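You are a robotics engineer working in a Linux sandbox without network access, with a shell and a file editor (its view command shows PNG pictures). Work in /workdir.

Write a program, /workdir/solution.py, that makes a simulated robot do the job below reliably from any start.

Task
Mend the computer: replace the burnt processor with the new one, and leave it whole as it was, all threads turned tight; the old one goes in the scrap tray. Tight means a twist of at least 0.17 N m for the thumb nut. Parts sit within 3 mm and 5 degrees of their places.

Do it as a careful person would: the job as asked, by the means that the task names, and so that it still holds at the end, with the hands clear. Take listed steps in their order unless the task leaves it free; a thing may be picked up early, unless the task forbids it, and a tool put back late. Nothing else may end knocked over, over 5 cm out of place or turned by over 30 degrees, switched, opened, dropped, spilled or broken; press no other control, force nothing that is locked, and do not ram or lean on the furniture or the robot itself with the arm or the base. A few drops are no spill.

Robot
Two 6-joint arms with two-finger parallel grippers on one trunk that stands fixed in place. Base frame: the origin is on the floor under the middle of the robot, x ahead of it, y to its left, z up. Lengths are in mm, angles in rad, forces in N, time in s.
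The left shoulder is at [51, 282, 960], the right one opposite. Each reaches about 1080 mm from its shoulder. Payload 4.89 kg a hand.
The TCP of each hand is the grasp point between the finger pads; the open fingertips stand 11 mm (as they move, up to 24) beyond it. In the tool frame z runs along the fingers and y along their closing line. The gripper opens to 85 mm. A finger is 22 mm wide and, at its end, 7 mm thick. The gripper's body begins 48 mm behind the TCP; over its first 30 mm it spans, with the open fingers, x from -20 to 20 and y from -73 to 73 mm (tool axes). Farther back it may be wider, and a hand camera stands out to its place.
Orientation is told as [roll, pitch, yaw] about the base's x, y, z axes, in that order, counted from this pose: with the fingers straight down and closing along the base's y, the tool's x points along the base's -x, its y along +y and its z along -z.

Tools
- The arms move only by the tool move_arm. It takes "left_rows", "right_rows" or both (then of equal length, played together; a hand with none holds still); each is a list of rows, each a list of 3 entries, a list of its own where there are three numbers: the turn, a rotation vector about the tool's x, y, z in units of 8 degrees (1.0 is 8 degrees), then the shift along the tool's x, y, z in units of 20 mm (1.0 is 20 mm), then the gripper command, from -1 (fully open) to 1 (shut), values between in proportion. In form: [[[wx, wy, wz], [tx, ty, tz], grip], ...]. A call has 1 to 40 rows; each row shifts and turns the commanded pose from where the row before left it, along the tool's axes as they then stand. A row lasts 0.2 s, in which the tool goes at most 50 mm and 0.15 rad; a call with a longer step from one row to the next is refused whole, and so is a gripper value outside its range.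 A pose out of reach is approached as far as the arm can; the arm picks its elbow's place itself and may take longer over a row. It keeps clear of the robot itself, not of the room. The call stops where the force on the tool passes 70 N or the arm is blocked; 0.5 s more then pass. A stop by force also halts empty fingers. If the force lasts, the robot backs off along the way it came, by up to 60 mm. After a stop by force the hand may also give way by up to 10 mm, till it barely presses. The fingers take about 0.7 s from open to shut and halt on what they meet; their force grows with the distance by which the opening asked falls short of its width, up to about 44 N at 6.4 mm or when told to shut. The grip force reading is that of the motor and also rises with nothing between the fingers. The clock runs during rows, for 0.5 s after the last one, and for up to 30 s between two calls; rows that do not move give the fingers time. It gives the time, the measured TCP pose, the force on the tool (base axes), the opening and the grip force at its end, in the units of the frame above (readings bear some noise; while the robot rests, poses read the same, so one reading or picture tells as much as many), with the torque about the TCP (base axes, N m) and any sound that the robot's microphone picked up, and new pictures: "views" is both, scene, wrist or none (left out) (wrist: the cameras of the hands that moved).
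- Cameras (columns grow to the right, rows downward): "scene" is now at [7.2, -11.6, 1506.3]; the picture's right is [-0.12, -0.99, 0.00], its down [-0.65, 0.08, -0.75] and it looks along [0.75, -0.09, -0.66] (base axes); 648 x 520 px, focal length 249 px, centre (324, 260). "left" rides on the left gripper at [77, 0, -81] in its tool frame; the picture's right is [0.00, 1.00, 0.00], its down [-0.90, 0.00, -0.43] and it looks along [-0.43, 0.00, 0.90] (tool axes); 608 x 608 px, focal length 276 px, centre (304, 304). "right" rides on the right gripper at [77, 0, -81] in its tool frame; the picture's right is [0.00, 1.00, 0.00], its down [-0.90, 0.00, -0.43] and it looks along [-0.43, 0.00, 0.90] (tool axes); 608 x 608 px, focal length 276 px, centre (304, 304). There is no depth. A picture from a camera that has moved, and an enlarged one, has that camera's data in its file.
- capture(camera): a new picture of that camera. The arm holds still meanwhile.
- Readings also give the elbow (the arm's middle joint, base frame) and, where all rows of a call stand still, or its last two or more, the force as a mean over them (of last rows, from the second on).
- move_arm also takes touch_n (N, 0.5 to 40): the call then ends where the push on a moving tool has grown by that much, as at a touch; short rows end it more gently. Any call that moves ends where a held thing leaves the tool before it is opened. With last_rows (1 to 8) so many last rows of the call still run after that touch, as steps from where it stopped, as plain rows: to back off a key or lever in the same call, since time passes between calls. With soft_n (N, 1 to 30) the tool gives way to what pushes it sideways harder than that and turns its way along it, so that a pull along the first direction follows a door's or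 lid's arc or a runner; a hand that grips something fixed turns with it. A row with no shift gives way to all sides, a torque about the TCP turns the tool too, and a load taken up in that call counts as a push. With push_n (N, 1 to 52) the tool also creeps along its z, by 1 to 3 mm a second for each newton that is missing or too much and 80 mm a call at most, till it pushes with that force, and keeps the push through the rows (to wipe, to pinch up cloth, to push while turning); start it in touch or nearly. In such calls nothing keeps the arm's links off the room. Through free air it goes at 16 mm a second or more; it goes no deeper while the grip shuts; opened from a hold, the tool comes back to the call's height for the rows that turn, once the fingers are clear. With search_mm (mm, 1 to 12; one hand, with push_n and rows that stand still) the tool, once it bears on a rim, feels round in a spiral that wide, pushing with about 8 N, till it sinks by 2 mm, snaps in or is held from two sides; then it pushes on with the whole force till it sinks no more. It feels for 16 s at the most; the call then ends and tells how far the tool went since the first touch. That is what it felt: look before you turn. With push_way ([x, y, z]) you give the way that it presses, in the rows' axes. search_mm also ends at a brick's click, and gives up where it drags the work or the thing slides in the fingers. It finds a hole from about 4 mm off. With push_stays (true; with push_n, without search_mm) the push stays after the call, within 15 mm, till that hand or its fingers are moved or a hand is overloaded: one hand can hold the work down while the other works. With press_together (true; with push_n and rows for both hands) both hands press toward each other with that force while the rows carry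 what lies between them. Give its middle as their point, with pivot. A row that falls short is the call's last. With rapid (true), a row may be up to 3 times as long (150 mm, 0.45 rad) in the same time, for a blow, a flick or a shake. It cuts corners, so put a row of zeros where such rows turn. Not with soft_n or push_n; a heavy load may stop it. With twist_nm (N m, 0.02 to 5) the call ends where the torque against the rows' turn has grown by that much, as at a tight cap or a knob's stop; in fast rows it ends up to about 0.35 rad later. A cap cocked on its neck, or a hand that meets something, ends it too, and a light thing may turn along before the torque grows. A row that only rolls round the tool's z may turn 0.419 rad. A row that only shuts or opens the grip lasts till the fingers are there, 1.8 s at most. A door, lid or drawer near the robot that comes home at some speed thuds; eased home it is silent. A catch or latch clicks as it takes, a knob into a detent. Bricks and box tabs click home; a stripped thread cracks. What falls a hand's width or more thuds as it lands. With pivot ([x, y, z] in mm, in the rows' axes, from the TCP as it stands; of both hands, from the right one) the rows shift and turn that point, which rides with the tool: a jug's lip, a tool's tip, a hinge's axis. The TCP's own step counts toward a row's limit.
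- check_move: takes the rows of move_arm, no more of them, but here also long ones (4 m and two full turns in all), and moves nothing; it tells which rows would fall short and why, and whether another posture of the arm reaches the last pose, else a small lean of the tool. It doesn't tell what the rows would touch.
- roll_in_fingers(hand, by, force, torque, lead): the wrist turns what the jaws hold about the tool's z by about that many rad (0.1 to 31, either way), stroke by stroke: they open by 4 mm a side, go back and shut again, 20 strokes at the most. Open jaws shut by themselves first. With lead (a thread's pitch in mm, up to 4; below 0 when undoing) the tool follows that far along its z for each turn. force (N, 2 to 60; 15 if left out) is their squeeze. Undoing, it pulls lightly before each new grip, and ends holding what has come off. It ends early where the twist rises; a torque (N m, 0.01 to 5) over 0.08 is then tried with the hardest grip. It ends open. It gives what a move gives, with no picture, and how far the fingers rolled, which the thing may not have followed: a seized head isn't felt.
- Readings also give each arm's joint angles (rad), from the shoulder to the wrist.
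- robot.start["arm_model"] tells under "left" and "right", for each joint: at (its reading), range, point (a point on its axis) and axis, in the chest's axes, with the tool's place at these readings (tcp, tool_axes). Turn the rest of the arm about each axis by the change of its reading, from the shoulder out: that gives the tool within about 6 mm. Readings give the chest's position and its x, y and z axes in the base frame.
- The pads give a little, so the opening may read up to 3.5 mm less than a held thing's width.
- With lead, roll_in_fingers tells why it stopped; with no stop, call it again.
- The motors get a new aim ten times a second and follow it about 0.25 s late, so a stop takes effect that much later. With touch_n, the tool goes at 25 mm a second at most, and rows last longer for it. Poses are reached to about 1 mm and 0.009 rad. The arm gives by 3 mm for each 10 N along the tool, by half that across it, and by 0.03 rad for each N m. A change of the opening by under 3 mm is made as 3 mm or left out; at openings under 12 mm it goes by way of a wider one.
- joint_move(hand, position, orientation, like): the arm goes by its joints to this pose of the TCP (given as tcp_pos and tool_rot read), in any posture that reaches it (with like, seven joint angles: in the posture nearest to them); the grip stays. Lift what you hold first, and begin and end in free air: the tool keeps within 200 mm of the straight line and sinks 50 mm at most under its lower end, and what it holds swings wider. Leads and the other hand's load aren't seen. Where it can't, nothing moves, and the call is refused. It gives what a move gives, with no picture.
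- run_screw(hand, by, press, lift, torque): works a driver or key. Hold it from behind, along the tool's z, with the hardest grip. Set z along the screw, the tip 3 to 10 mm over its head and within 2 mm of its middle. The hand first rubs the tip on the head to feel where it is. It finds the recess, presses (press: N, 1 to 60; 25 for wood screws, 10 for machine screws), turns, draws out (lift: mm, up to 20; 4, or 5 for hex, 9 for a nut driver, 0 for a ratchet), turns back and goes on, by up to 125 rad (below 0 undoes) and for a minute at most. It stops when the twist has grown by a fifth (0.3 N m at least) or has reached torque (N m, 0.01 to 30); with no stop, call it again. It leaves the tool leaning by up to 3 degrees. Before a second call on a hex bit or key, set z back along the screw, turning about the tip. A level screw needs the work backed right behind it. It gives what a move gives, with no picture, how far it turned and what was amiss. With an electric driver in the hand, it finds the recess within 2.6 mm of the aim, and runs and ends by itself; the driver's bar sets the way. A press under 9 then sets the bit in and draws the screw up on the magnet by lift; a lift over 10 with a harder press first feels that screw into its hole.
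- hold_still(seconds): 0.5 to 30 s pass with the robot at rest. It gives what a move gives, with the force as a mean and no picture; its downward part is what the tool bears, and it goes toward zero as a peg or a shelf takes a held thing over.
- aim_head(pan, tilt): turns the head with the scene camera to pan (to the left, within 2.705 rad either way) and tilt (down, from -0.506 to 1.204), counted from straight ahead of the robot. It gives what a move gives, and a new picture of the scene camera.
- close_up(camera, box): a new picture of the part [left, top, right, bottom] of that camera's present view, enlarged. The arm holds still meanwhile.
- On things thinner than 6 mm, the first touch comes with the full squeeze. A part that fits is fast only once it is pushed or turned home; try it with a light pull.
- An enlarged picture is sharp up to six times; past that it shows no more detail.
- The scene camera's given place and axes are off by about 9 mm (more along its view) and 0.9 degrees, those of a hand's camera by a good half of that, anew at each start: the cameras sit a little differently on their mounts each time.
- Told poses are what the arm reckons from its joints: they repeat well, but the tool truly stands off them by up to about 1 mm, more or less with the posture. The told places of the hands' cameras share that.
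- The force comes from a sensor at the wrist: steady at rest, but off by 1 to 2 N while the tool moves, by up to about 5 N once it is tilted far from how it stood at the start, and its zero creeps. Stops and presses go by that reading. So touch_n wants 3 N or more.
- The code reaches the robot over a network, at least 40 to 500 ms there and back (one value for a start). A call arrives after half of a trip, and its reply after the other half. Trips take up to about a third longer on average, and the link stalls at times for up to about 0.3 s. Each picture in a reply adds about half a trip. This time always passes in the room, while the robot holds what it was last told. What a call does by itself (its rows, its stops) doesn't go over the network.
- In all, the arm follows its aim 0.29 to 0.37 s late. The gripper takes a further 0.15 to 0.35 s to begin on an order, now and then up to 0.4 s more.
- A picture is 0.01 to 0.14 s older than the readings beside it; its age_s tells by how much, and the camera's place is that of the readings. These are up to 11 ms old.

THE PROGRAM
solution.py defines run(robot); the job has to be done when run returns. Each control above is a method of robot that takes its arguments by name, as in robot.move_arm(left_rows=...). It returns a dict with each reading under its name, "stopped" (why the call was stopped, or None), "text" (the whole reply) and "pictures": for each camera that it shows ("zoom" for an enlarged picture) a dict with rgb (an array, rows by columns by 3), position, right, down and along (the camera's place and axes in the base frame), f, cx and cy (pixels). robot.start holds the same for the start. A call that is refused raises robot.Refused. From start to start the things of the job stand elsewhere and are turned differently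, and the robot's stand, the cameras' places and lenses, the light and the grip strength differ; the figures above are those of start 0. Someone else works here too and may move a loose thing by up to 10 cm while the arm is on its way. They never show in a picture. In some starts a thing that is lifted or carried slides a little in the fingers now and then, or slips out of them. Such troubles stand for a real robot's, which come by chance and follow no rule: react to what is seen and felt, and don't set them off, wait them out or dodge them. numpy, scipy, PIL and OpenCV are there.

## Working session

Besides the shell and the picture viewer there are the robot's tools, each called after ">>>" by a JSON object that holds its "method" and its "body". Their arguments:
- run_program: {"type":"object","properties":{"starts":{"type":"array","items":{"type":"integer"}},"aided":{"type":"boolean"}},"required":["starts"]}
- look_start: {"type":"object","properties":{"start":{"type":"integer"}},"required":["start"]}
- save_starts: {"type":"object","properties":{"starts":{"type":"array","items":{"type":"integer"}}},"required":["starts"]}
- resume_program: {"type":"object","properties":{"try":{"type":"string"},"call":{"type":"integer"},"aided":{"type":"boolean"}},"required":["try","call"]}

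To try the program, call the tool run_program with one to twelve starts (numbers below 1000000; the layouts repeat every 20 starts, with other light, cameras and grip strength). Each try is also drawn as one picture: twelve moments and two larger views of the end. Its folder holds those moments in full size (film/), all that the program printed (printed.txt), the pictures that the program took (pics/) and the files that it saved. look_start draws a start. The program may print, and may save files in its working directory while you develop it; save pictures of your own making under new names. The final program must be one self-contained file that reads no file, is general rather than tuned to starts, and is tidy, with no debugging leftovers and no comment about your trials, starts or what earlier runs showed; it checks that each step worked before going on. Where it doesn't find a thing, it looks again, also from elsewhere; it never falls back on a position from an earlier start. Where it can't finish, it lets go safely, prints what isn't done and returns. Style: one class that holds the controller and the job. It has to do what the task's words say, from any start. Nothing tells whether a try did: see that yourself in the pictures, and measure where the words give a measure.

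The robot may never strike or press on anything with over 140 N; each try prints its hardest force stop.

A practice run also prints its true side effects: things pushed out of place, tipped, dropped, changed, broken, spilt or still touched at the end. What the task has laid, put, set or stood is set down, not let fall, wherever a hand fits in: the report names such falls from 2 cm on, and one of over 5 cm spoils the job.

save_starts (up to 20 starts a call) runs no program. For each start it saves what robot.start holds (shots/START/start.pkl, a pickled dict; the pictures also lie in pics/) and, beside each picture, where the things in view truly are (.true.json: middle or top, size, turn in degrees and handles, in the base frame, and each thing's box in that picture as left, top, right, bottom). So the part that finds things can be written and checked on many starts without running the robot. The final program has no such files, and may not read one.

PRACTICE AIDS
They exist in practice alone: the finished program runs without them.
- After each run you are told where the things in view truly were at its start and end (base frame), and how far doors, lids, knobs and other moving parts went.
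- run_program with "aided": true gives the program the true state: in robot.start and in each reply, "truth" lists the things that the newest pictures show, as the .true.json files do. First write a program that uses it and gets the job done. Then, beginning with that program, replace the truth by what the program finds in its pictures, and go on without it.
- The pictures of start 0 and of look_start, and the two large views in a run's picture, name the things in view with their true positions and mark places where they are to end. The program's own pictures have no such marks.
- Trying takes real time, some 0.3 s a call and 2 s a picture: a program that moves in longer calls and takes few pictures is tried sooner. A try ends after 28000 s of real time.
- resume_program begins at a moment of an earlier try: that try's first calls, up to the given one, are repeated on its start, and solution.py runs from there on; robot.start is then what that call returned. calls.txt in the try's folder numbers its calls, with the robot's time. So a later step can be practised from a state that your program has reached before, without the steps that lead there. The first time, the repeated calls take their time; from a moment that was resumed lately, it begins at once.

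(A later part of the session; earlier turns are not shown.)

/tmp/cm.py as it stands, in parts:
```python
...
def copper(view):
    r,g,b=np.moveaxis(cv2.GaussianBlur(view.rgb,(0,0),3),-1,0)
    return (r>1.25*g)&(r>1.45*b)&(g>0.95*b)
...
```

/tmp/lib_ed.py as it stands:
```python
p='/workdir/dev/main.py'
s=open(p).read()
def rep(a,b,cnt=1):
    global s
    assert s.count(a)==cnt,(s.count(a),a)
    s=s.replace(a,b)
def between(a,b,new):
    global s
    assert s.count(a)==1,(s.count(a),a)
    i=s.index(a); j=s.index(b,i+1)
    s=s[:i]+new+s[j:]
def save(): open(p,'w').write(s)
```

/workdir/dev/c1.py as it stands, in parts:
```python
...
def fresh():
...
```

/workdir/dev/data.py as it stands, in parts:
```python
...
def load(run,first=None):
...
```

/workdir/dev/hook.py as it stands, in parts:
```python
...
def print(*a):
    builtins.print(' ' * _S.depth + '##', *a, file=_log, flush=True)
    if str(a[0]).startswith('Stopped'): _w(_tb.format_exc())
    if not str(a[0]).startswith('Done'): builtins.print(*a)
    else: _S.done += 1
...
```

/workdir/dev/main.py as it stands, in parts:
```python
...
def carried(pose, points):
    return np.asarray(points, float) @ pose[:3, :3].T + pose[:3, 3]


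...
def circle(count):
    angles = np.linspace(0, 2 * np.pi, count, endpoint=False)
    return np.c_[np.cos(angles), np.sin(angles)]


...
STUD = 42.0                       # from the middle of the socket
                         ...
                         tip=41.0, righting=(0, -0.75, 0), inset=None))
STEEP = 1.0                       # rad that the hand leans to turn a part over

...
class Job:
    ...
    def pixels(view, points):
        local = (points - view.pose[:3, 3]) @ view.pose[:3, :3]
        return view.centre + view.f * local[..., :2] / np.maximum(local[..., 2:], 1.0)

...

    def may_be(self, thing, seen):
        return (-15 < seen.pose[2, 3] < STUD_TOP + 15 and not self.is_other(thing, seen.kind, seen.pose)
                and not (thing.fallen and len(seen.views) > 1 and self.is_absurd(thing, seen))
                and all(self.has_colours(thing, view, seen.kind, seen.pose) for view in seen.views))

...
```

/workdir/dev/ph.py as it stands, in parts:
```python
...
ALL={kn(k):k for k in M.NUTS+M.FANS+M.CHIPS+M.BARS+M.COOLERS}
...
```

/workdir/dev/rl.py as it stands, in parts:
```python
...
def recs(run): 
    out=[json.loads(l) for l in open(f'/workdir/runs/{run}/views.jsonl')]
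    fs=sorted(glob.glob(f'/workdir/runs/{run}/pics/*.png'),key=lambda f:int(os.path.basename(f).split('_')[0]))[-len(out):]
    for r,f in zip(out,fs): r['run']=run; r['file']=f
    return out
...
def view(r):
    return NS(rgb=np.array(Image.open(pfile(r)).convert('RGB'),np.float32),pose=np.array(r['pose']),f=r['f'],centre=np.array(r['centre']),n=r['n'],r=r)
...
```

View /tmp/m.png

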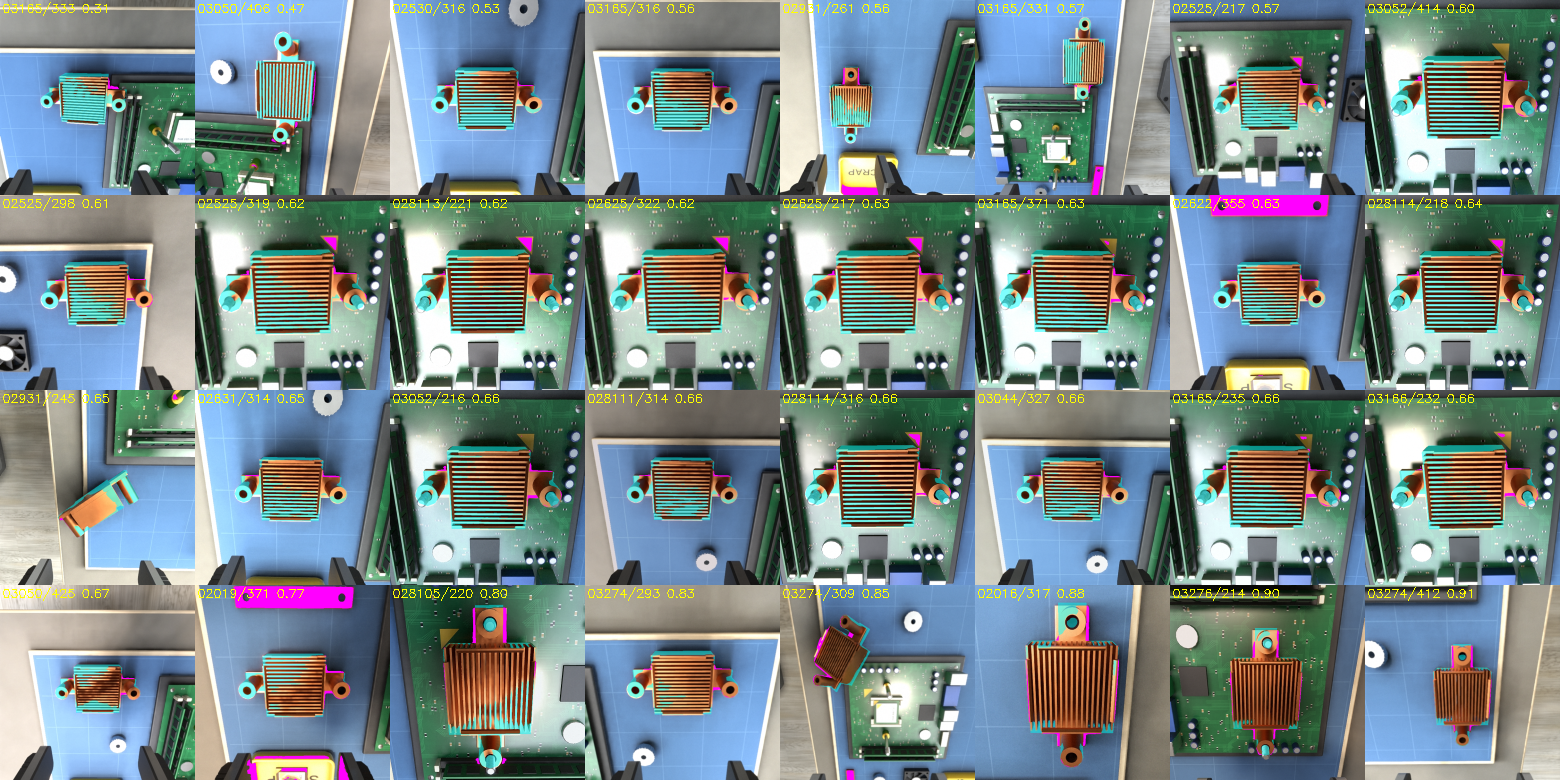

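```bash
cd /workdir && export OMP_NUM_THREADS=1 && cp dev/main.py /tmp/main_pre.py && cat > /tmp/e.py <<'E'
exec(open('/tmp/lib_ed.py').read())
rep("""STEEP = 1.0 """, """# The corners of the cooler's block of fins, of its tubes and of the plate under them.
COOLER_BULK = ([list(product((-28, 28), (-28, 28), (0, 31))), list(product((-10, 10), (-51, 51), (0, 3)))]
               + [[(*(at + (0, y)), z) for at in 7.5 * circle(8) for z in (0, 38)] for y in (-STUD, STUD)])
STEEP = 1.0 """)
rep("""    def may_be(self, thing, seen):
""", """    def stray_copper(self, view, body):
        \"\"\"How much copper shows just outside the cooler's silhouette, as a share of that.

        Its many fins lend support to wrong poses too, but those leave some of it uncovered.
        \"\"\"
        if not hasattr(view, 'copper'):
            red, green, blue = cv2.split(cv2.resize(view.rgb, None, None, 0.25, 0.25, cv2.INTER_AREA))
            view.copper = (red > 1.3 * green) & (red > 1.5 * blue) & (green > blue)
        covered = np.zeros(view.copper.shape, np.uint8)
        for corners in COOLER_BULK:
            spots = np.clip(self.pixels(view, carried(body, corners)) / 4, -999, 999).astype(np.int32)
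            cv2.fillConvexPoly(covered, cv2.convexHull(spots), 1)
        width = 3 + int(0.45 * np.sqrt(covered.sum()))
        band = cv2.dilate(covered, np.ones((width, width))) > covered
        return view.copper[band].sum() / max(covered.sum(), 1)

    def may_be(self, thing, seen):
""")
save()
E
python3 /tmp/e.py && cat > /tmp/cm2.py <<'E'
exec(open('/workdir/dev/ph.py').read().split("if __name__=='__main__':\n    S")[0])
S=pickle.load(open('/tmp/cs.pkl','rb'))
j=fresh(); R={}; out=[]
for s in S:
    if s['run'] not in R: R[s['run']]={r['n']:r for r in recs(s['run'])}
    for n in s['views']:
        v=view(R[s['run']][n]); t=time.time(); x=j.stray_copper(v,s['pose']@ALL[s['kind']].body); t=time.time(); j.stray_copper(v,s['pose']@ALL[s['kind']].body)
        out.append((round(x,3),s['run'],n,s['kind'],s['ok'],s['truth'],round(time.time()-t,4)))
out.sort(); print(np.percentile([o[0] for o in out],[0,50,90,95,99]))
for o in out[-24:]: print(*o)
E
python3 /tmp/cm2.py
```

```text
[0.      0.004   0.0235  0.03075 0.09475]
0.032 032_start76 336 cooler True TRUE[-60.4 1.0 30..69 y0 t0] 0.0004
0.032 035_start216 217 cooler True TRUE[-60.4 0.0 30..69 y0 t0] 0.0005
0.034 026_start37 349 cooler True TRUE[20.6 -175.0 0..38 y0 t0] 0.0003
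0.035 031_start62 363 cooler True TRUE[-60.4 1.0 30..69 y0 t0] 0.0003
0.035 032_start74 311 cooler True TRUE[-130.4 87.0 0..60 y-31 t27] 0.0004
0.036 026_start37 315 cooler True TRUE[20.6 -175.0 0..38 y0 t0] 0.0004
0.037 032_start76 216 cooler True TRUE[-60.4 0.0 30..69 y0 t0] 0.0005
0.039 020_start15 348 cooler True TRUE[-61.4 1.0 30..69 y0 t0] 0.0004
0.039 031_start62 220 cooler True TRUE[-60.4 0.0 30..69 y0 t0] 0.0002
0.042 032_start74 380 cooler True TRUE[-142.4 93.0 0..54 y-33 t18] 0.0004
0.043 030_start46 485 cooler True TRUE[-60.4 0.0 30..69 y0 t0] 0.0004
0.045 020_start19 391 cooler True TRUE[-60.4 1.0 30..69 y0 t0] 0.0004
0.047 032_start74 371 cooler True TRUE[-142.4 93.0 0..54 y-33 t18] 0.0004
0.062 020_start19 212 cooler True TRUE[-60.4 0.0 30..69 y0 t0] 0.0003
0.067 032_start74 382 cooler True TRUE[-142.4 93.0 0..54 y-33 t18] 0.0004
0.074 032_start74 369 cooler True TRUE[-142.4 93.0 0..54 y-33 t18] 0.0003
0.079 032_start74 354 cooler False TRUE[-139.4 91.0 0..55 y-32 t20] 0.0004
0.094 032_start74 360 cooler True TRUE[-139.4 91.0 0..55 y-32 t20] 0.0005
0.095 032_start74 356 cooler False TRUE[-139.4 91.0 0..55 y-32 t20] 0.0004
0.11 031_start70 573 cooler_side False TRUE[-88.4 -103.0 0..102 y180 t51] 0.0003
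0.11 032_start74 362 cooler True TRUE[-139.4 91.0 0..55 y-32 t20] 0.0004
0.117 031_start70 577 cooler_side False TRUE[-88.4 -103.0 0..102 y180 t51] 0.0003
0.141 032_start74 343 cooler False TRUE[-130.4 87.0 0..60 y-32 t27] 0.0004
0.153 032_start74 345 cooler False TRUE[-130.4 87.0 0..60 y-32 t27] 0.0004
```

```bash
cd /workdir && export OMP_NUM_THREADS=1 && cat > /tmp/cm3.py <<'E'
exec(open('/workdir/dev/ph.py').read().split("if __name__=='__main__':\n    S")[0])
import cv2, collections
D=collections.defaultdict(list)
for run in sorted(os.listdir('/workdir/runs')):
    if not (run>='028' and os.path.exists(f'/workdir/runs/{run}/states.jsonl')): continue
    cnt=collections.Counter()
    for r in recs(run):
        if r['what']!='close_up' or r['kind'] not in ('bar','tray','cooler','nut') or r['caller']!='inspect': continue
        if r['kind'] in('bar','nut') and np.array(r['guess'])[2,3]>5: continue
        cnt[r['kind']]+=1
        if cnt[r['kind']]>2: continue
        v=view(r); red,green,blue=cv2.split(cv2.resize(v.rgb,None,None,0.25,0.25,cv2.INTER_AREA))
        D[r['kind']].append([((red>a*green)&(green>b*blue)&(red>c)).mean() for a,b,c in ((1.3,1.0,0),(1.45,1.2,20),(1.45,1.3,20),(1.6,1.3,20))])
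for k,v in D.items(): print(k,len(v),'\n',np.percentile(v,[5,50,90,100],axis=0).round(3).T)
E
python3 /tmp/cm3.py
```

```text
tray 100 
 [[0.017 0.039 0.069 0.113]
 [0.    0.001 0.017 0.03 ]
 [0.    0.001 0.017 0.03 ]
 [0.    0.    0.    0.   ]]
cooler 100 
 [[0.095 0.151 0.22  0.246]
 [0.085 0.143 0.203 0.231]
 [0.085 0.142 0.203 0.231]
 [0.071 0.128 0.181 0.211]]
bar 85 
 [[0.019 0.061 0.099 0.102]
 [0.    0.    0.001 0.031]
 [0.    0.    0.    0.017]
 [0.    0.    0.    0.016]]
nut 88 
 [[0.    0.    0.    0.063]
 [0.    0.    0.    0.015]
 [0.    0.    0.    0.015]
 [0.    0.    0.    0.013]]
```

```bash
cd /workdir; ls; diff dev/main.py dev/main_038.py; cmp solution.py dev/main_038.py && echo same; wc -l solution.py
```

```text
__pycache__
dev
pics
runs
shots
solution.py
start0
219,221d218
< # The corners of the cooler's block of fins, of its tubes and of the plate under them.
< COOLER_BULK = ([list(product((-28, 28), (-28, 28), (0, 31))), list(product((-10, 10), (-51, 51), (0, 3)))]
<                + [[(*(at + (0, y)), z) for at in 7.5 * circle(8) for z in (0, 38)] for y in (-STUD, STUD)])
728,743d724
< 
<     def stray_copper(self, view, body):
<         """How much copper shows just outside the cooler's silhouette, as a share of that.
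< 
<         Its many fins lend support to wrong poses too, but those leave some of it uncovered.
<         """
<         if not hasattr(view, 'copper'):
<             red, green, blue = cv2.split(cv2.resize(view.rgb, None, None, 0.25, 0.25, cv2.INTER_AREA))
<             view.copper = (red > 1.3 * green) & (red > 1.5 * blue) & (green > blue)
<         covered = np.zeros(view.copper.shape, np.uint8)
<         for corners in COOLER_BULK:
<             spots = np.clip(self.pixels(view, carried(body, corners)) / 4, -999, 999).astype(np.int32)
<             cv2.fillConvexPoly(covered, cv2.convexHull(spots), 1)
<         width = 3 + int(0.45 * np.sqrt(covered.sum()))
<         band = cv2.dilate(covered, np.ones((width, width))) > covered
<         return view.copper[band].sum() / max(covered.sum(), 1)
same
1600 solution.py
```

```bash
cd /workdir; sed -n 1,420p dev/main.py
```

```text
"""Replace the burnt processor of the computer that lies on the blue work mat.

Poses are 4x4 matrices in the mat's frame: the origin is in its middle, z points up from its
top, lengths are in mm. A part's frame lies in the middle of its underside. A hand's frame is
its tool frame turned so that z points up, and y along the closing line, when the fingers hang.
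"""
from itertools import product
from types import SimpleNamespace

import cv2
import numpy as np
from numpy.lib.stride_tricks import sliding_window_view
from numpy.linalg import inv, norm
from scipy.ndimage import gaussian_filter1d
from scipy.optimize import least_squares
from scipy.spatial.distance import cdist
from scipy.spatial.transform import Rotation


def frame(place=(0, 0, 0), turn=(0, 0, 0)):
    pose = np.eye(4)
    pose[:3, :3] = Rotation.from_rotvec(turn).as_matrix()
    pose[:3, 3] = place
    return pose


def flat(place=(0, 0, 0), yaw=0.0):
    return frame(place, (0, 0, yaw))


def raised(pose, height):
    return frame((0, 0, height)) @ pose


def carried(pose, points):
    return np.asarray(points, float) @ pose[:3, :3].T + pose[:3, 3]


def twist_of(pose):
    return np.r_[pose[:3, 3], Rotation.from_matrix(pose[:3, :3]).as_rotvec()]


def lean_of(pose):
    """The rotation vector that tips the vertical onto the pose's z axis."""
    axis = np.cross((0, 0, 1), pose[:3, 2])
    return axis / max(norm(axis), 1e-9) * np.arctan2(norm(axis), pose[2, 2])


def yaw_of(pose):
    upright = frame(turn=-lean_of(pose)) @ pose
    return np.arctan2(upright[1, 0], upright[0, 0])


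def wrapped(angle, period=2 * np.pi):
    return (angle + period / 2) % period - period / 2


def middle_of(kind, pose):
    return carried(pose, (0, 0, kind.size[2] / 2))


def first(option):
    return option[0]


def rim(points, normals, z, wall):
    """The edge of a level face at these points and, where it has a wall, the foot of that.

    A row holds a point, the direction of the edge, and the normals of the two faces that meet
    there, each as long as its face is wide.
    """
    faces = [(z, (0, 0, 10))] + [(z - wall, (0, 0, -10))] * bool(wall)
    return [((x, y, height), (-ny, nx, 0), face, (wall * nx, wall * ny, 0) if wall else face)
            for height, face in faces for (x, y), (nx, ny) in zip(points, normals)]


def edge(normal, offset, ends, z, wall=0.0):
    nx, ny = normal
    along = np.linspace(*ends, max(2, int(min(abs(ends[1] - ends[0]) / 1.5, 40))))
    points = [(nx * offset + abs(ny) * s, ny * offset + abs(nx) * s) for s in along]
    return rim(points, [normal] * len(along), z, wall)


def oblong(half_x, half_y, z, wall=0.0, at=(0, 0), corner=1.5):
    rows = []
    for sign in (-1, 1):
        rows += edge((sign, 0), half_x + sign * at[0],
                     (at[1] - half_y + corner, at[1] + half_y - corner), z, wall)
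        rows += edge((0, sign), half_y + sign * at[1],
                     (at[0] - half_x + corner, at[0] + half_x - corner), z, wall)
    return rows


def circle(count):
    angles = np.linspace(0, 2 * np.pi, count, endpoint=False)
    return np.c_[np.cos(angles), np.sin(angles)]


def ring(radius, z, wall=0.0, at=(0, 0)):
    normals = circle(int(10 + 3 * radius))
    return rim(at + radius * normals, normals, z, wall)


def collar(radius, z, wall):
    """A round edge that shows only where its wall does."""
    return [(point, way, side, side) for point, way, _, side in ring(radius, z, wall) if point[2] == z]


def posts(corners, low, high):
    """The upright edges of a prism whose corners are given counter-clockwise."""
    sides = np.roll(corners, -1, 0) - corners
    normals = np.c_[sides[:, 1], -sides[:, 0], np.zeros(len(sides))]
    return [((*corner, z), (0, 0, 1), normals[k - 1], normals[k])
            for k, corner in enumerate(corners) for z in np.arange(low + 1, high - 0.5, 1.3)]


def beneath(rows):
    """The same edges on a face that looks down."""
    return list(np.array(rows) * ((1, 1, 1), (1, 1, 1), (1, 1, -1), (1, 1, -1)))


def shape(name, size, period, edges, levels=(0,), body=np.eye(4), doubt=0.0, **details):
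    return SimpleNamespace(name=name, size=np.array(size, float), period=period, body=body, doubt=doubt,
                           edges=np.array(edges, float), levels=np.array(levels), **details)


def piece(name, size, period, edges, level, rests=(), **details):
    return shape(name, size, period, edges, (0, CIRCUIT_BOARD, level) + rests, level=level, **details)


def lying(kind, turn, period, more_edges, thickness=None, **details):
    """The shape of a part that has fallen over by this turn; body is the part's pose in it."""
    upright = np.r_[kind.size[:2], (thickness or kind.size[2]) / 2]
    half = abs(frame(turn=turn)[:3, :3]) @ upright
    body = frame((0, 0, half[2]), turn) @ flat((0, 0, -upright[2]))
    edges = np.array(list(kind.edges) + more_edges) @ body[:3, :3].T
    edges[:, 0] += body[:3, 3]
    return shape(kind.name, half * (1, 1, 2), period, edges, kind.levels, body, level=0, entry=0,
                 **details)


def item(name, *kinds):
    return SimpleNamespace(name=name, kinds=kinds, kind=kinds[0], pose=None, home=None,
                           fallen=False, views=[], missed=[], trail=[], unseen=0)


def sighting(kind, pose, support=0.0, views=()):
    """A way in which a thing may lie. Its odds are best if it lies flat on a known level."""
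    support -= kind.doubt
    oddity = 0.08 * (abs(kind.levels - pose[2, 3]).min() > 0.01) + 0.08 * (norm(lean_of(pose)) > 0.01)
    return SimpleNamespace(kind=kind, pose=pose, support=support, odds=support - oddity, views=views)


def likeliest(sightings):
    return sorted(sightings, key=lambda seen: -seen.odds)


MAT = np.array([155.0, 270.0])    # half size of the blue field
GRID = 50                         # spacing of the lines printed on it
TRAY_FLOOR = 4.0
CIRCUIT_BOARD = 16.0              # height of its top
RAILS = 8.0                       # height of the rails under the new processor
STUD = 42.0                       # from the middle of the socket
STUD_TOP = 85.0
SQUARE = np.array([(1, 1), (-1, 1), (-1, -1), (1, -1)])

# The parts. size: half width, half length and height. period: the turn after which a part looks
# the same. level: the height of its underside in the computer. tip: how high over its underside
# the fingertips grip it. entry: how far over its level it has to be lifted to come clear.
# slack: how far over its level it may seem to bear and yet be within its guides.
NUT = piece('nut', (12.3, 12.3, 14.7), 0, ring(12.3, 14.7, 10) + ring(3.3, 14.7),
            level=74.7, tip=5.3, entry=10.5, slack=7.5)
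BAR = piece('bar', (8, 52, 6), np.pi,
            oblong(7.95, 51.85, 6, 5) + ring(3.7, 6, at=(0, STUD)) + ring(3.7, 6, at=(0, -STUD)),
            level=68.7, tip=0.3, entry=16.5, slack=6.0)
FAN = piece('fan', (25, 25, 12), np.pi / 2,
            oblong(24.95, 24.95, 12, 12) + ring(23.65, 12) + ring(9, 11.6)
            + sum((ring(2.1, 12, at=at) for at in 20.5 * SQUARE), []),
            level=55.8, tip=6.3, entry=6.0, slack=3.5)
COOLER = piece('cooler', (28, 50, 38.2), np.pi,
               sum((ring(7.5, 38.2, at=(0, s * STUD)) + ring(3.55, 38.2, at=(0, s * STUD))
                    + edge((s, 0), 27.45, (-19, 19), 31.2) + edge((0, s), 26.9, (-19, 19), 31.2)
                    for s in (-1, 1)), []),
               level=30.3, tip=11.0, entry=55.0, slack=6.0)
CHIP = piece('chip', (20, 20, 6), np.pi / 2, oblong(20, 20, 1.9, 1.7) + oblong(16.4, 16.4, 6),
             level=24.2, rests=(TRAY_FLOOR, RAILS), tip=-2.7, entry=7.0, slack=3.0)
TRAY = shape('tray', (42.5, 50, 22), np.pi,
             oblong(42.5, 50, 22, corner=13) + oblong(39.5, 47, 22, corner=10))
SOCKET = shape('socket', (25, 48, 28.2), np.pi,
               sum((edge((0, s), 25, (-24, 24), 28.2) + edge((s, 0), 25, (13, 24), 28.2)
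                    + edge((s, 0), 25, (-24, -13), 28.2) + ring(5.9, 30.1, at=(0, s * STUD))
                    for s in (-1, 1)), []))
BOARD = shape('board', (120, 105, 16), 2 * np.pi,
              oblong(95, 95, 6.4, at=(25, -10)) + oblong(85, 85, 16.4, at=(25, -10))
              + oblong(13, 14, 18.4, at=(68, -4)) + ring(10, 19.4, at=(69, -44)))

# How parts may lie after a fall. righting: the turn that brings them back toward upright.
# inset: where along their y the fingertips grip them for it, if the hand has to lean far over.
# doubt: taken off the support of an outline so plain that other things have much of it too.
SIDEWAYS, ROLLED = (-np.pi / 2, 0, 0), (0, np.pi / 2, 0)
OVER, QUARTER = (np.pi, 0, 0), (np.pi / 2, 0, 0)
NECK = collar(7, -0.2, 4.9) + beneath(ring(3.3, -0.2))
KNURL = posts(12.4 * circle(80), 4.7, 14.7) + posts(7 * circle(40), 0, 4)
STRUTS = beneath(ring(23.65, 0) + ring(10.4, 0.5) + sum((ring(2.1, 0, at=at) for at in 20.5 * SQUARE), []))
FLANK = sum((edge((s, 0), 27.8, (-19, 19), 30.5, 30.5) + posts((0, s * STUD) + 7.45 * circle(48), 12, 38)
             for s in (-1, 1)), posts(SQUARE * (27.8, 28.1), 0, 26))
NUTS = (NUT,
        lying(NUT, SIDEWAYS, 2 * np.pi, NECK + KNURL, tip=1.0, righting=QUARTER, inset=-0.5, doubt=0.07),
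        lying(NUT, OVER, 0, NECK + collar(7, 4.7, 4.9), tip=1.0, righting=QUARTER, inset=-5.5))
FANS = (FAN,
        lying(FAN, SIDEWAYS, 2 * np.pi, posts(24.95 * SQUARE, 0, 12),
              tip=14.0, righting=QUARTER, inset=1.0, doubt=0.12),
        lying(FAN, OVER, np.pi / 2, STRUTS, tip=1.0, righting=QUARTER, inset=-8.0))
CHIPS = (CHIP, lying(CHIP, OVER, np.pi / 2, [], tip=-0.5, righting=(1.85, 0, 0), inset=2.0, doubt=0.12))
BARS = (BAR, lying(BAR, ROLLED, 2 * np.pi, posts(SQUARE * (7.95, 51.85), 1, 6),
                   tip=10.5, righting=(0, -0.65, 0), inset=None, doubt=0.12))
COOLERS = (COOLER, lying(COOLER, ROLLED, 2 * np.pi, FLANK, 30.5,
                         tip=41.0, righting=(0, -0.75, 0), inset=None))
# The corners of the cooler's block of fins, of its tubes and of the plate under them.
COOLER_BULK = ([list(product((-28, 28), (-28, 28), (0, 31))), list(product((-10, 10), (-51, 51), (0, 3)))]
               + [[(*(at + (0, y)), z) for at in 7.5 * circle(8) for z in (0, 38)] for y in (-STUD, STUD)])
STEEP = 1.0                       # rad that the hand leans to turn a part over

# What stands up from the mainboard, whose frame lies under the socket: middle, half size, top.
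BOARD_BLOCKS = (((25, -10), (95, 95), 17), ((25, -78), (76, 11), 47), ((100, 5), (11, 70), 48),
                ((-12, 66), (29, 5), 30), ((72, 49), (5, 16), 30),
                ((0, 19), (25, 6), 28), ((0, -19), (25, 6), 28),
                ((0, STUD), (4, 4), STUD_TOP), ((0, -STUD), (4, 4), STUD_TOP))
# Points on the yellow corner of the processor, and on the yellow mark beside the socket.
MARKS = {'chip': ((-18.2, 18.2, 2), (-14, 14, 6), (-13, 13.5, 6)),
         'socket': ((-31, 32, 16), (-30, 33, 16), (-32, 31, 16))}
PITCH = 1.0                       # of the studs' thread
TIGHT = 0.17                      # N m that the task asks of a nut
TWIST = 0.27                      # N m that it is given
PULL = 8.0                        # N that lift any part, but not the computer
SPREAD = 11.0                     # by how much the fingers open wider than a part
TRIES = 18

SIDES = {'left': 1, 'right': -1}
TOOL_AXES = np.array([-1, 1, -1])    # signs that take a hand's axes to its tool's
WRIST_RANGE = 2.8
SETTLING = 2                         # still rows after a move, so that pictures show the arm at rest
FINEST_STEP = np.array([0.65, 0.65, 0.65, 0.006, 0.006, 0.006])
LEVEL_AXES, UPRIGHT_AXES, ALL_AXES = (0, 1, 5), (0, 1, 2, 5), range(6)
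# Where the left hand looks at the grid from; the right one mirrors it: place, lean and yaw.
STANCES = (((-40, 150, 185), (0, 0), 0), ((-40, 150, 175), (0, 0), 1.1),
           ((-40, 150, 170), (0, 0), 2.2), ((-60, 40, 150), (0, 0), 1.6),
           ((-70, -150, 160), (0, 0), 0.8), ((-80, -60, 150), (0, 0), -1.2),
           ((-80, 130, 165), (0, 0), -2.2), ((-90, 190, 135), (0, 0), -1.4),
           ((-70, 160, 150), (0, -0.45), -0.3), ((-60, 190, 160), (0.35, 0), 0),
           ((10, 150, 170), (-0.25, -0.25), 0.3))


class Job:
    """The controller of both arms, and the repair done with it."""

    def __init__(self, robot):
        self.robot = robot
        self.state = robot.start
        self.hand = 'right'
        self.aim = {hand: self.told(hand) for hand in SIDES}
        self.opening = dict.fromkeys(SIDES, 85.0)
        self.base = {hand: np.eye(4) for hand in SIDES}
        self.lens = {hand: self.view_of(robot.start['pictures'][hand]) for hand in SIDES}
        self.mount = {hand: inv(self.aim[hand]) @ self.lens[hand].pose for hand in SIDES}
        self.sight = {}
        self.load, self.hold = None, None
        self.overviews, self.stands = [], []
        self.board, self.tray = item('mainboard', BOARD), item('scrap tray', TRAY)
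        self.new, self.burnt = item('new processor', *CHIPS), item('burnt processor', *CHIPS)
        self.nuts = [item('first nut', *NUTS), item('second nut', *NUTS)]
        self.stack = [item('cooler', *COOLERS), item('fan', *FANS), item('clamp bar', *BARS)] + self.nuts
        self.parts = [self.new, self.burnt] + self.stack
        self.things = [self.board, self.tray] + self.parts
        self.seat = np.eye(4)

    # ---------------------------------------------------------------- moving

    def told(self, hand):
        """The hand's pose in the base frame, as its arm reckons it."""
        turn = Rotation.from_euler('xyz', self.state[hand + '_tool_rot']).as_rotvec()
        return frame(self.state[hand + '_tcp_pos'], turn)

    def where(self):
        return self.base[self.hand] @ self.told(self.hand)

    def aimed(self):
        return self.base[self.hand] @ self.aim[self.hand]

    def posture(self, hand, pose):
        """The mm of reach left at a pose, and how far the last joint is from its middle."""
        told = inv(self.base[hand]) @ pose
        wrist = carried(told, (0, 0, 242)) - (60, 420 * SIDES[hand], 960)
        heading = (np.arctan2(wrist[1], wrist[0])
                   + SIDES[hand] * np.arcsin(133.3 / max(norm(wrist[:2]), 134)))
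        across = np.array([-np.sin(heading), np.cos(heading), 0])
        outward = np.cross(across, told[:3, 2])
        outward /= norm(outward)
        stretch = wrist - across * (wrist @ across) - 99.7 * outward
        headroom = carried(pose, (0, 0, 242))[2] - 99.7 * outward[2] - 150
        return min(817 - norm(stretch), headroom), np.arctan2(-outward @ told[:3, 1], outward @ told[:3, 0])

    def spare(self, hand, pose):
        """How well a hand reaches a pose and the air over it, in mm; below zero it does not."""
        reach, winding = self.posture(hand, raised(pose, 45))
        return min(reach - 2, 400 * (WRIST_RANGE + 0.1 - abs(winding)))

    @staticmethod
    def strain(spare):
        """What it costs to work with so little reach to spare."""
        return np.interp(spare, (0, 12, 50), (30, 14, 0))

    def effort(self, hand, pose):
        """What it costs to change to this hand and to roll its wrist to a pose."""
        now = self.base[hand] @ self.aim[hand]
        return 2.5 * abs(self.posture(hand, pose)[1] - self.posture(hand, now)[1]) + 8 * (hand != self.hand)

    def wound(self, hand, pose, winding):
        return pose @ flat(yaw=winding - self.posture(hand, pose)[1])

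    def row(self, step=np.zeros(6)):
        shift, turn = step[:3] * TOOL_AXES / 20, step[3:] * TOOL_AXES / np.radians(8)
        return [turn.tolist(), shift.tolist(), 1 - 2 * self.opening[self.hand] / 85]

    def play(self, rows, **limits):
        """Run rows; gives why they were stopped, or ''. Notes a load that has left the fingers."""
        self.state = self.robot.move_arm(**{self.hand + '_rows': rows}, **limits)
        stop = self.state['stopped'] or ('out of reach' * ('out of reach' in self.state['text']))
        if self.load and 'left the tool' in stop:
            self.state = self.robot.move_arm(**{self.hand + '_rows': [self.row()]})
        if self.load and self.gap() < 1.2 * self.load.kind.size[0] - 1:
            self.note_slip()
            return 'slipped'
        return stop

    def note_slip(self):
        """The load has fallen somewhere on the way that the hand has just come."""
        thing, back = self.load, (self.aimed() - self.where())[:3, 3] * (1, 1, 0)
        print('The', thing.name, 'has slipped out of the fingers.')
        self.release()
        thing.trail = [flat(back * way / max(norm(back), way)) @ thing.pose for way in (30, 90)]
        thing.pose, thing.fallen = thing.trail[0], True

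    def follow(self, path, **limits):
        hand = self.hand
        path = [inv(self.base[hand]) @ pose for pose in path]
        for done in range(0, len(path), 40):
            poses = [self.aim[hand]] + path[done:done + 40]
            stop = self.play([self.row(twist_of(inv(a) @ b)) for a, b in zip(poses, poses[1:])],
                             **limits)
            self.aim[hand] = self.told(hand) if stop else poses[-1]
            if "row's line" in stop:
                way = (poses[-1] - poses[0])[:3, 3]
                share = (self.told(hand) - poses[0])[:3, 3] @ way / (way @ way)
                self.aim[hand] = frame(share * way) @ poses[0]
            if stop:
                return stop
        return ''

    def between(self, start, goal, step):
        """Poses on the straight way, with the wrist turning the way that its range allows."""
        turn = yaw_of(goal) - yaw_of(start)
        winding = self.posture(self.hand, goal)[1] - self.posture(self.hand, start)[1]
        turn = winding + wrapped(turn - winding)
        shift, tipping = (goal - start)[:3, 3], lean_of(goal) - lean_of(start)
        count = int(max(norm(shift) / step, (abs(turn) + norm(tipping)) / 0.14)) + 1
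        return [frame(start[:3, 3] + share * shift, lean_of(start) + share * tipping)
                @ flat(yaw=yaw_of(start) + share * turn) for share in np.linspace(0, 1, count + 1)]

    def line(self, goal, step=30, **limits):
        return self.follow(self.between(self.aimed(), goal, step)[1:], **limits)

    def anchor(self):
        """Take the arm's reading as its aim, where they differ by more than its finest step."""
        aim, told = self.aim[self.hand], self.told(self.hand)
        error = np.r_[(told - aim)[:3, 3], twist_of(told @ inv(aim))[3:]]
        shift, turn = np.split(error * (abs(error) > FINEST_STEP), 2)
        self.aim[self.hand] = frame(aim[:3, 3] + shift, turn) @ frame(turn=twist_of(aim)[3:])

    def line_up(self, goal):
        """Come exactly over a goal, a little lower than the hand is now."""
        self.anchor()
        self.line(raised(goal, self.aimed()[2, 3] - goal[2, 3] - 3), 3, touch_n=6)

    def lower(self, goal, force=4.0):
        """Go gently down till the goal or a touch; gives the height left."""
        for _ in range(2):
            before = self.where()[2, 3]
            stop = self.line(goal, 2.5, touch_n=force)
            left = self.where()[2, 3] - goal[2, 3]
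            if not stop or left < 5 or before - self.where()[2, 3] < 2:
                break
        return left

    def roll(self, angle, **limits):
        count = int(abs(angle) / 0.4) + 1
        start = self.aim[self.hand]
        stop = self.play([self.row(np.r_[np.zeros(5), angle / count])] * count, **limits)
        self.aim[self.hand] = self.told(self.hand) if stop else start @ flat(yaw=angle)
        return stop

    def wind(self, winding, **limits):
        return self.roll(winding - self.posture(self.hand, self.aimed())[1], **limits)

    def fingers(self, opening):
        self.opening[self.hand] = min(opening, 85.0)
        self.play([self.row()])

    def gap(self):
        return self.state[self.hand + '_opening']

    @staticmethod
    def fingertips(opening):
        """How far the fingertips stand beyond the TCP."""
        return np.interp(opening, (0, 24, 40, 56, 70, 85), (23.9, 23.7, 22.6, 19.7, 16.1, 11))

    def hand_points(self, opening):
        """Points on the underside of the fingers, the gripper's body and the camera."""
        half, tip = opening / 2, -self.fingertips(opening)
        corners = np.array([(11, half, tip), (11, half + 7, tip), (11, half + 13, tip + 20),
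```

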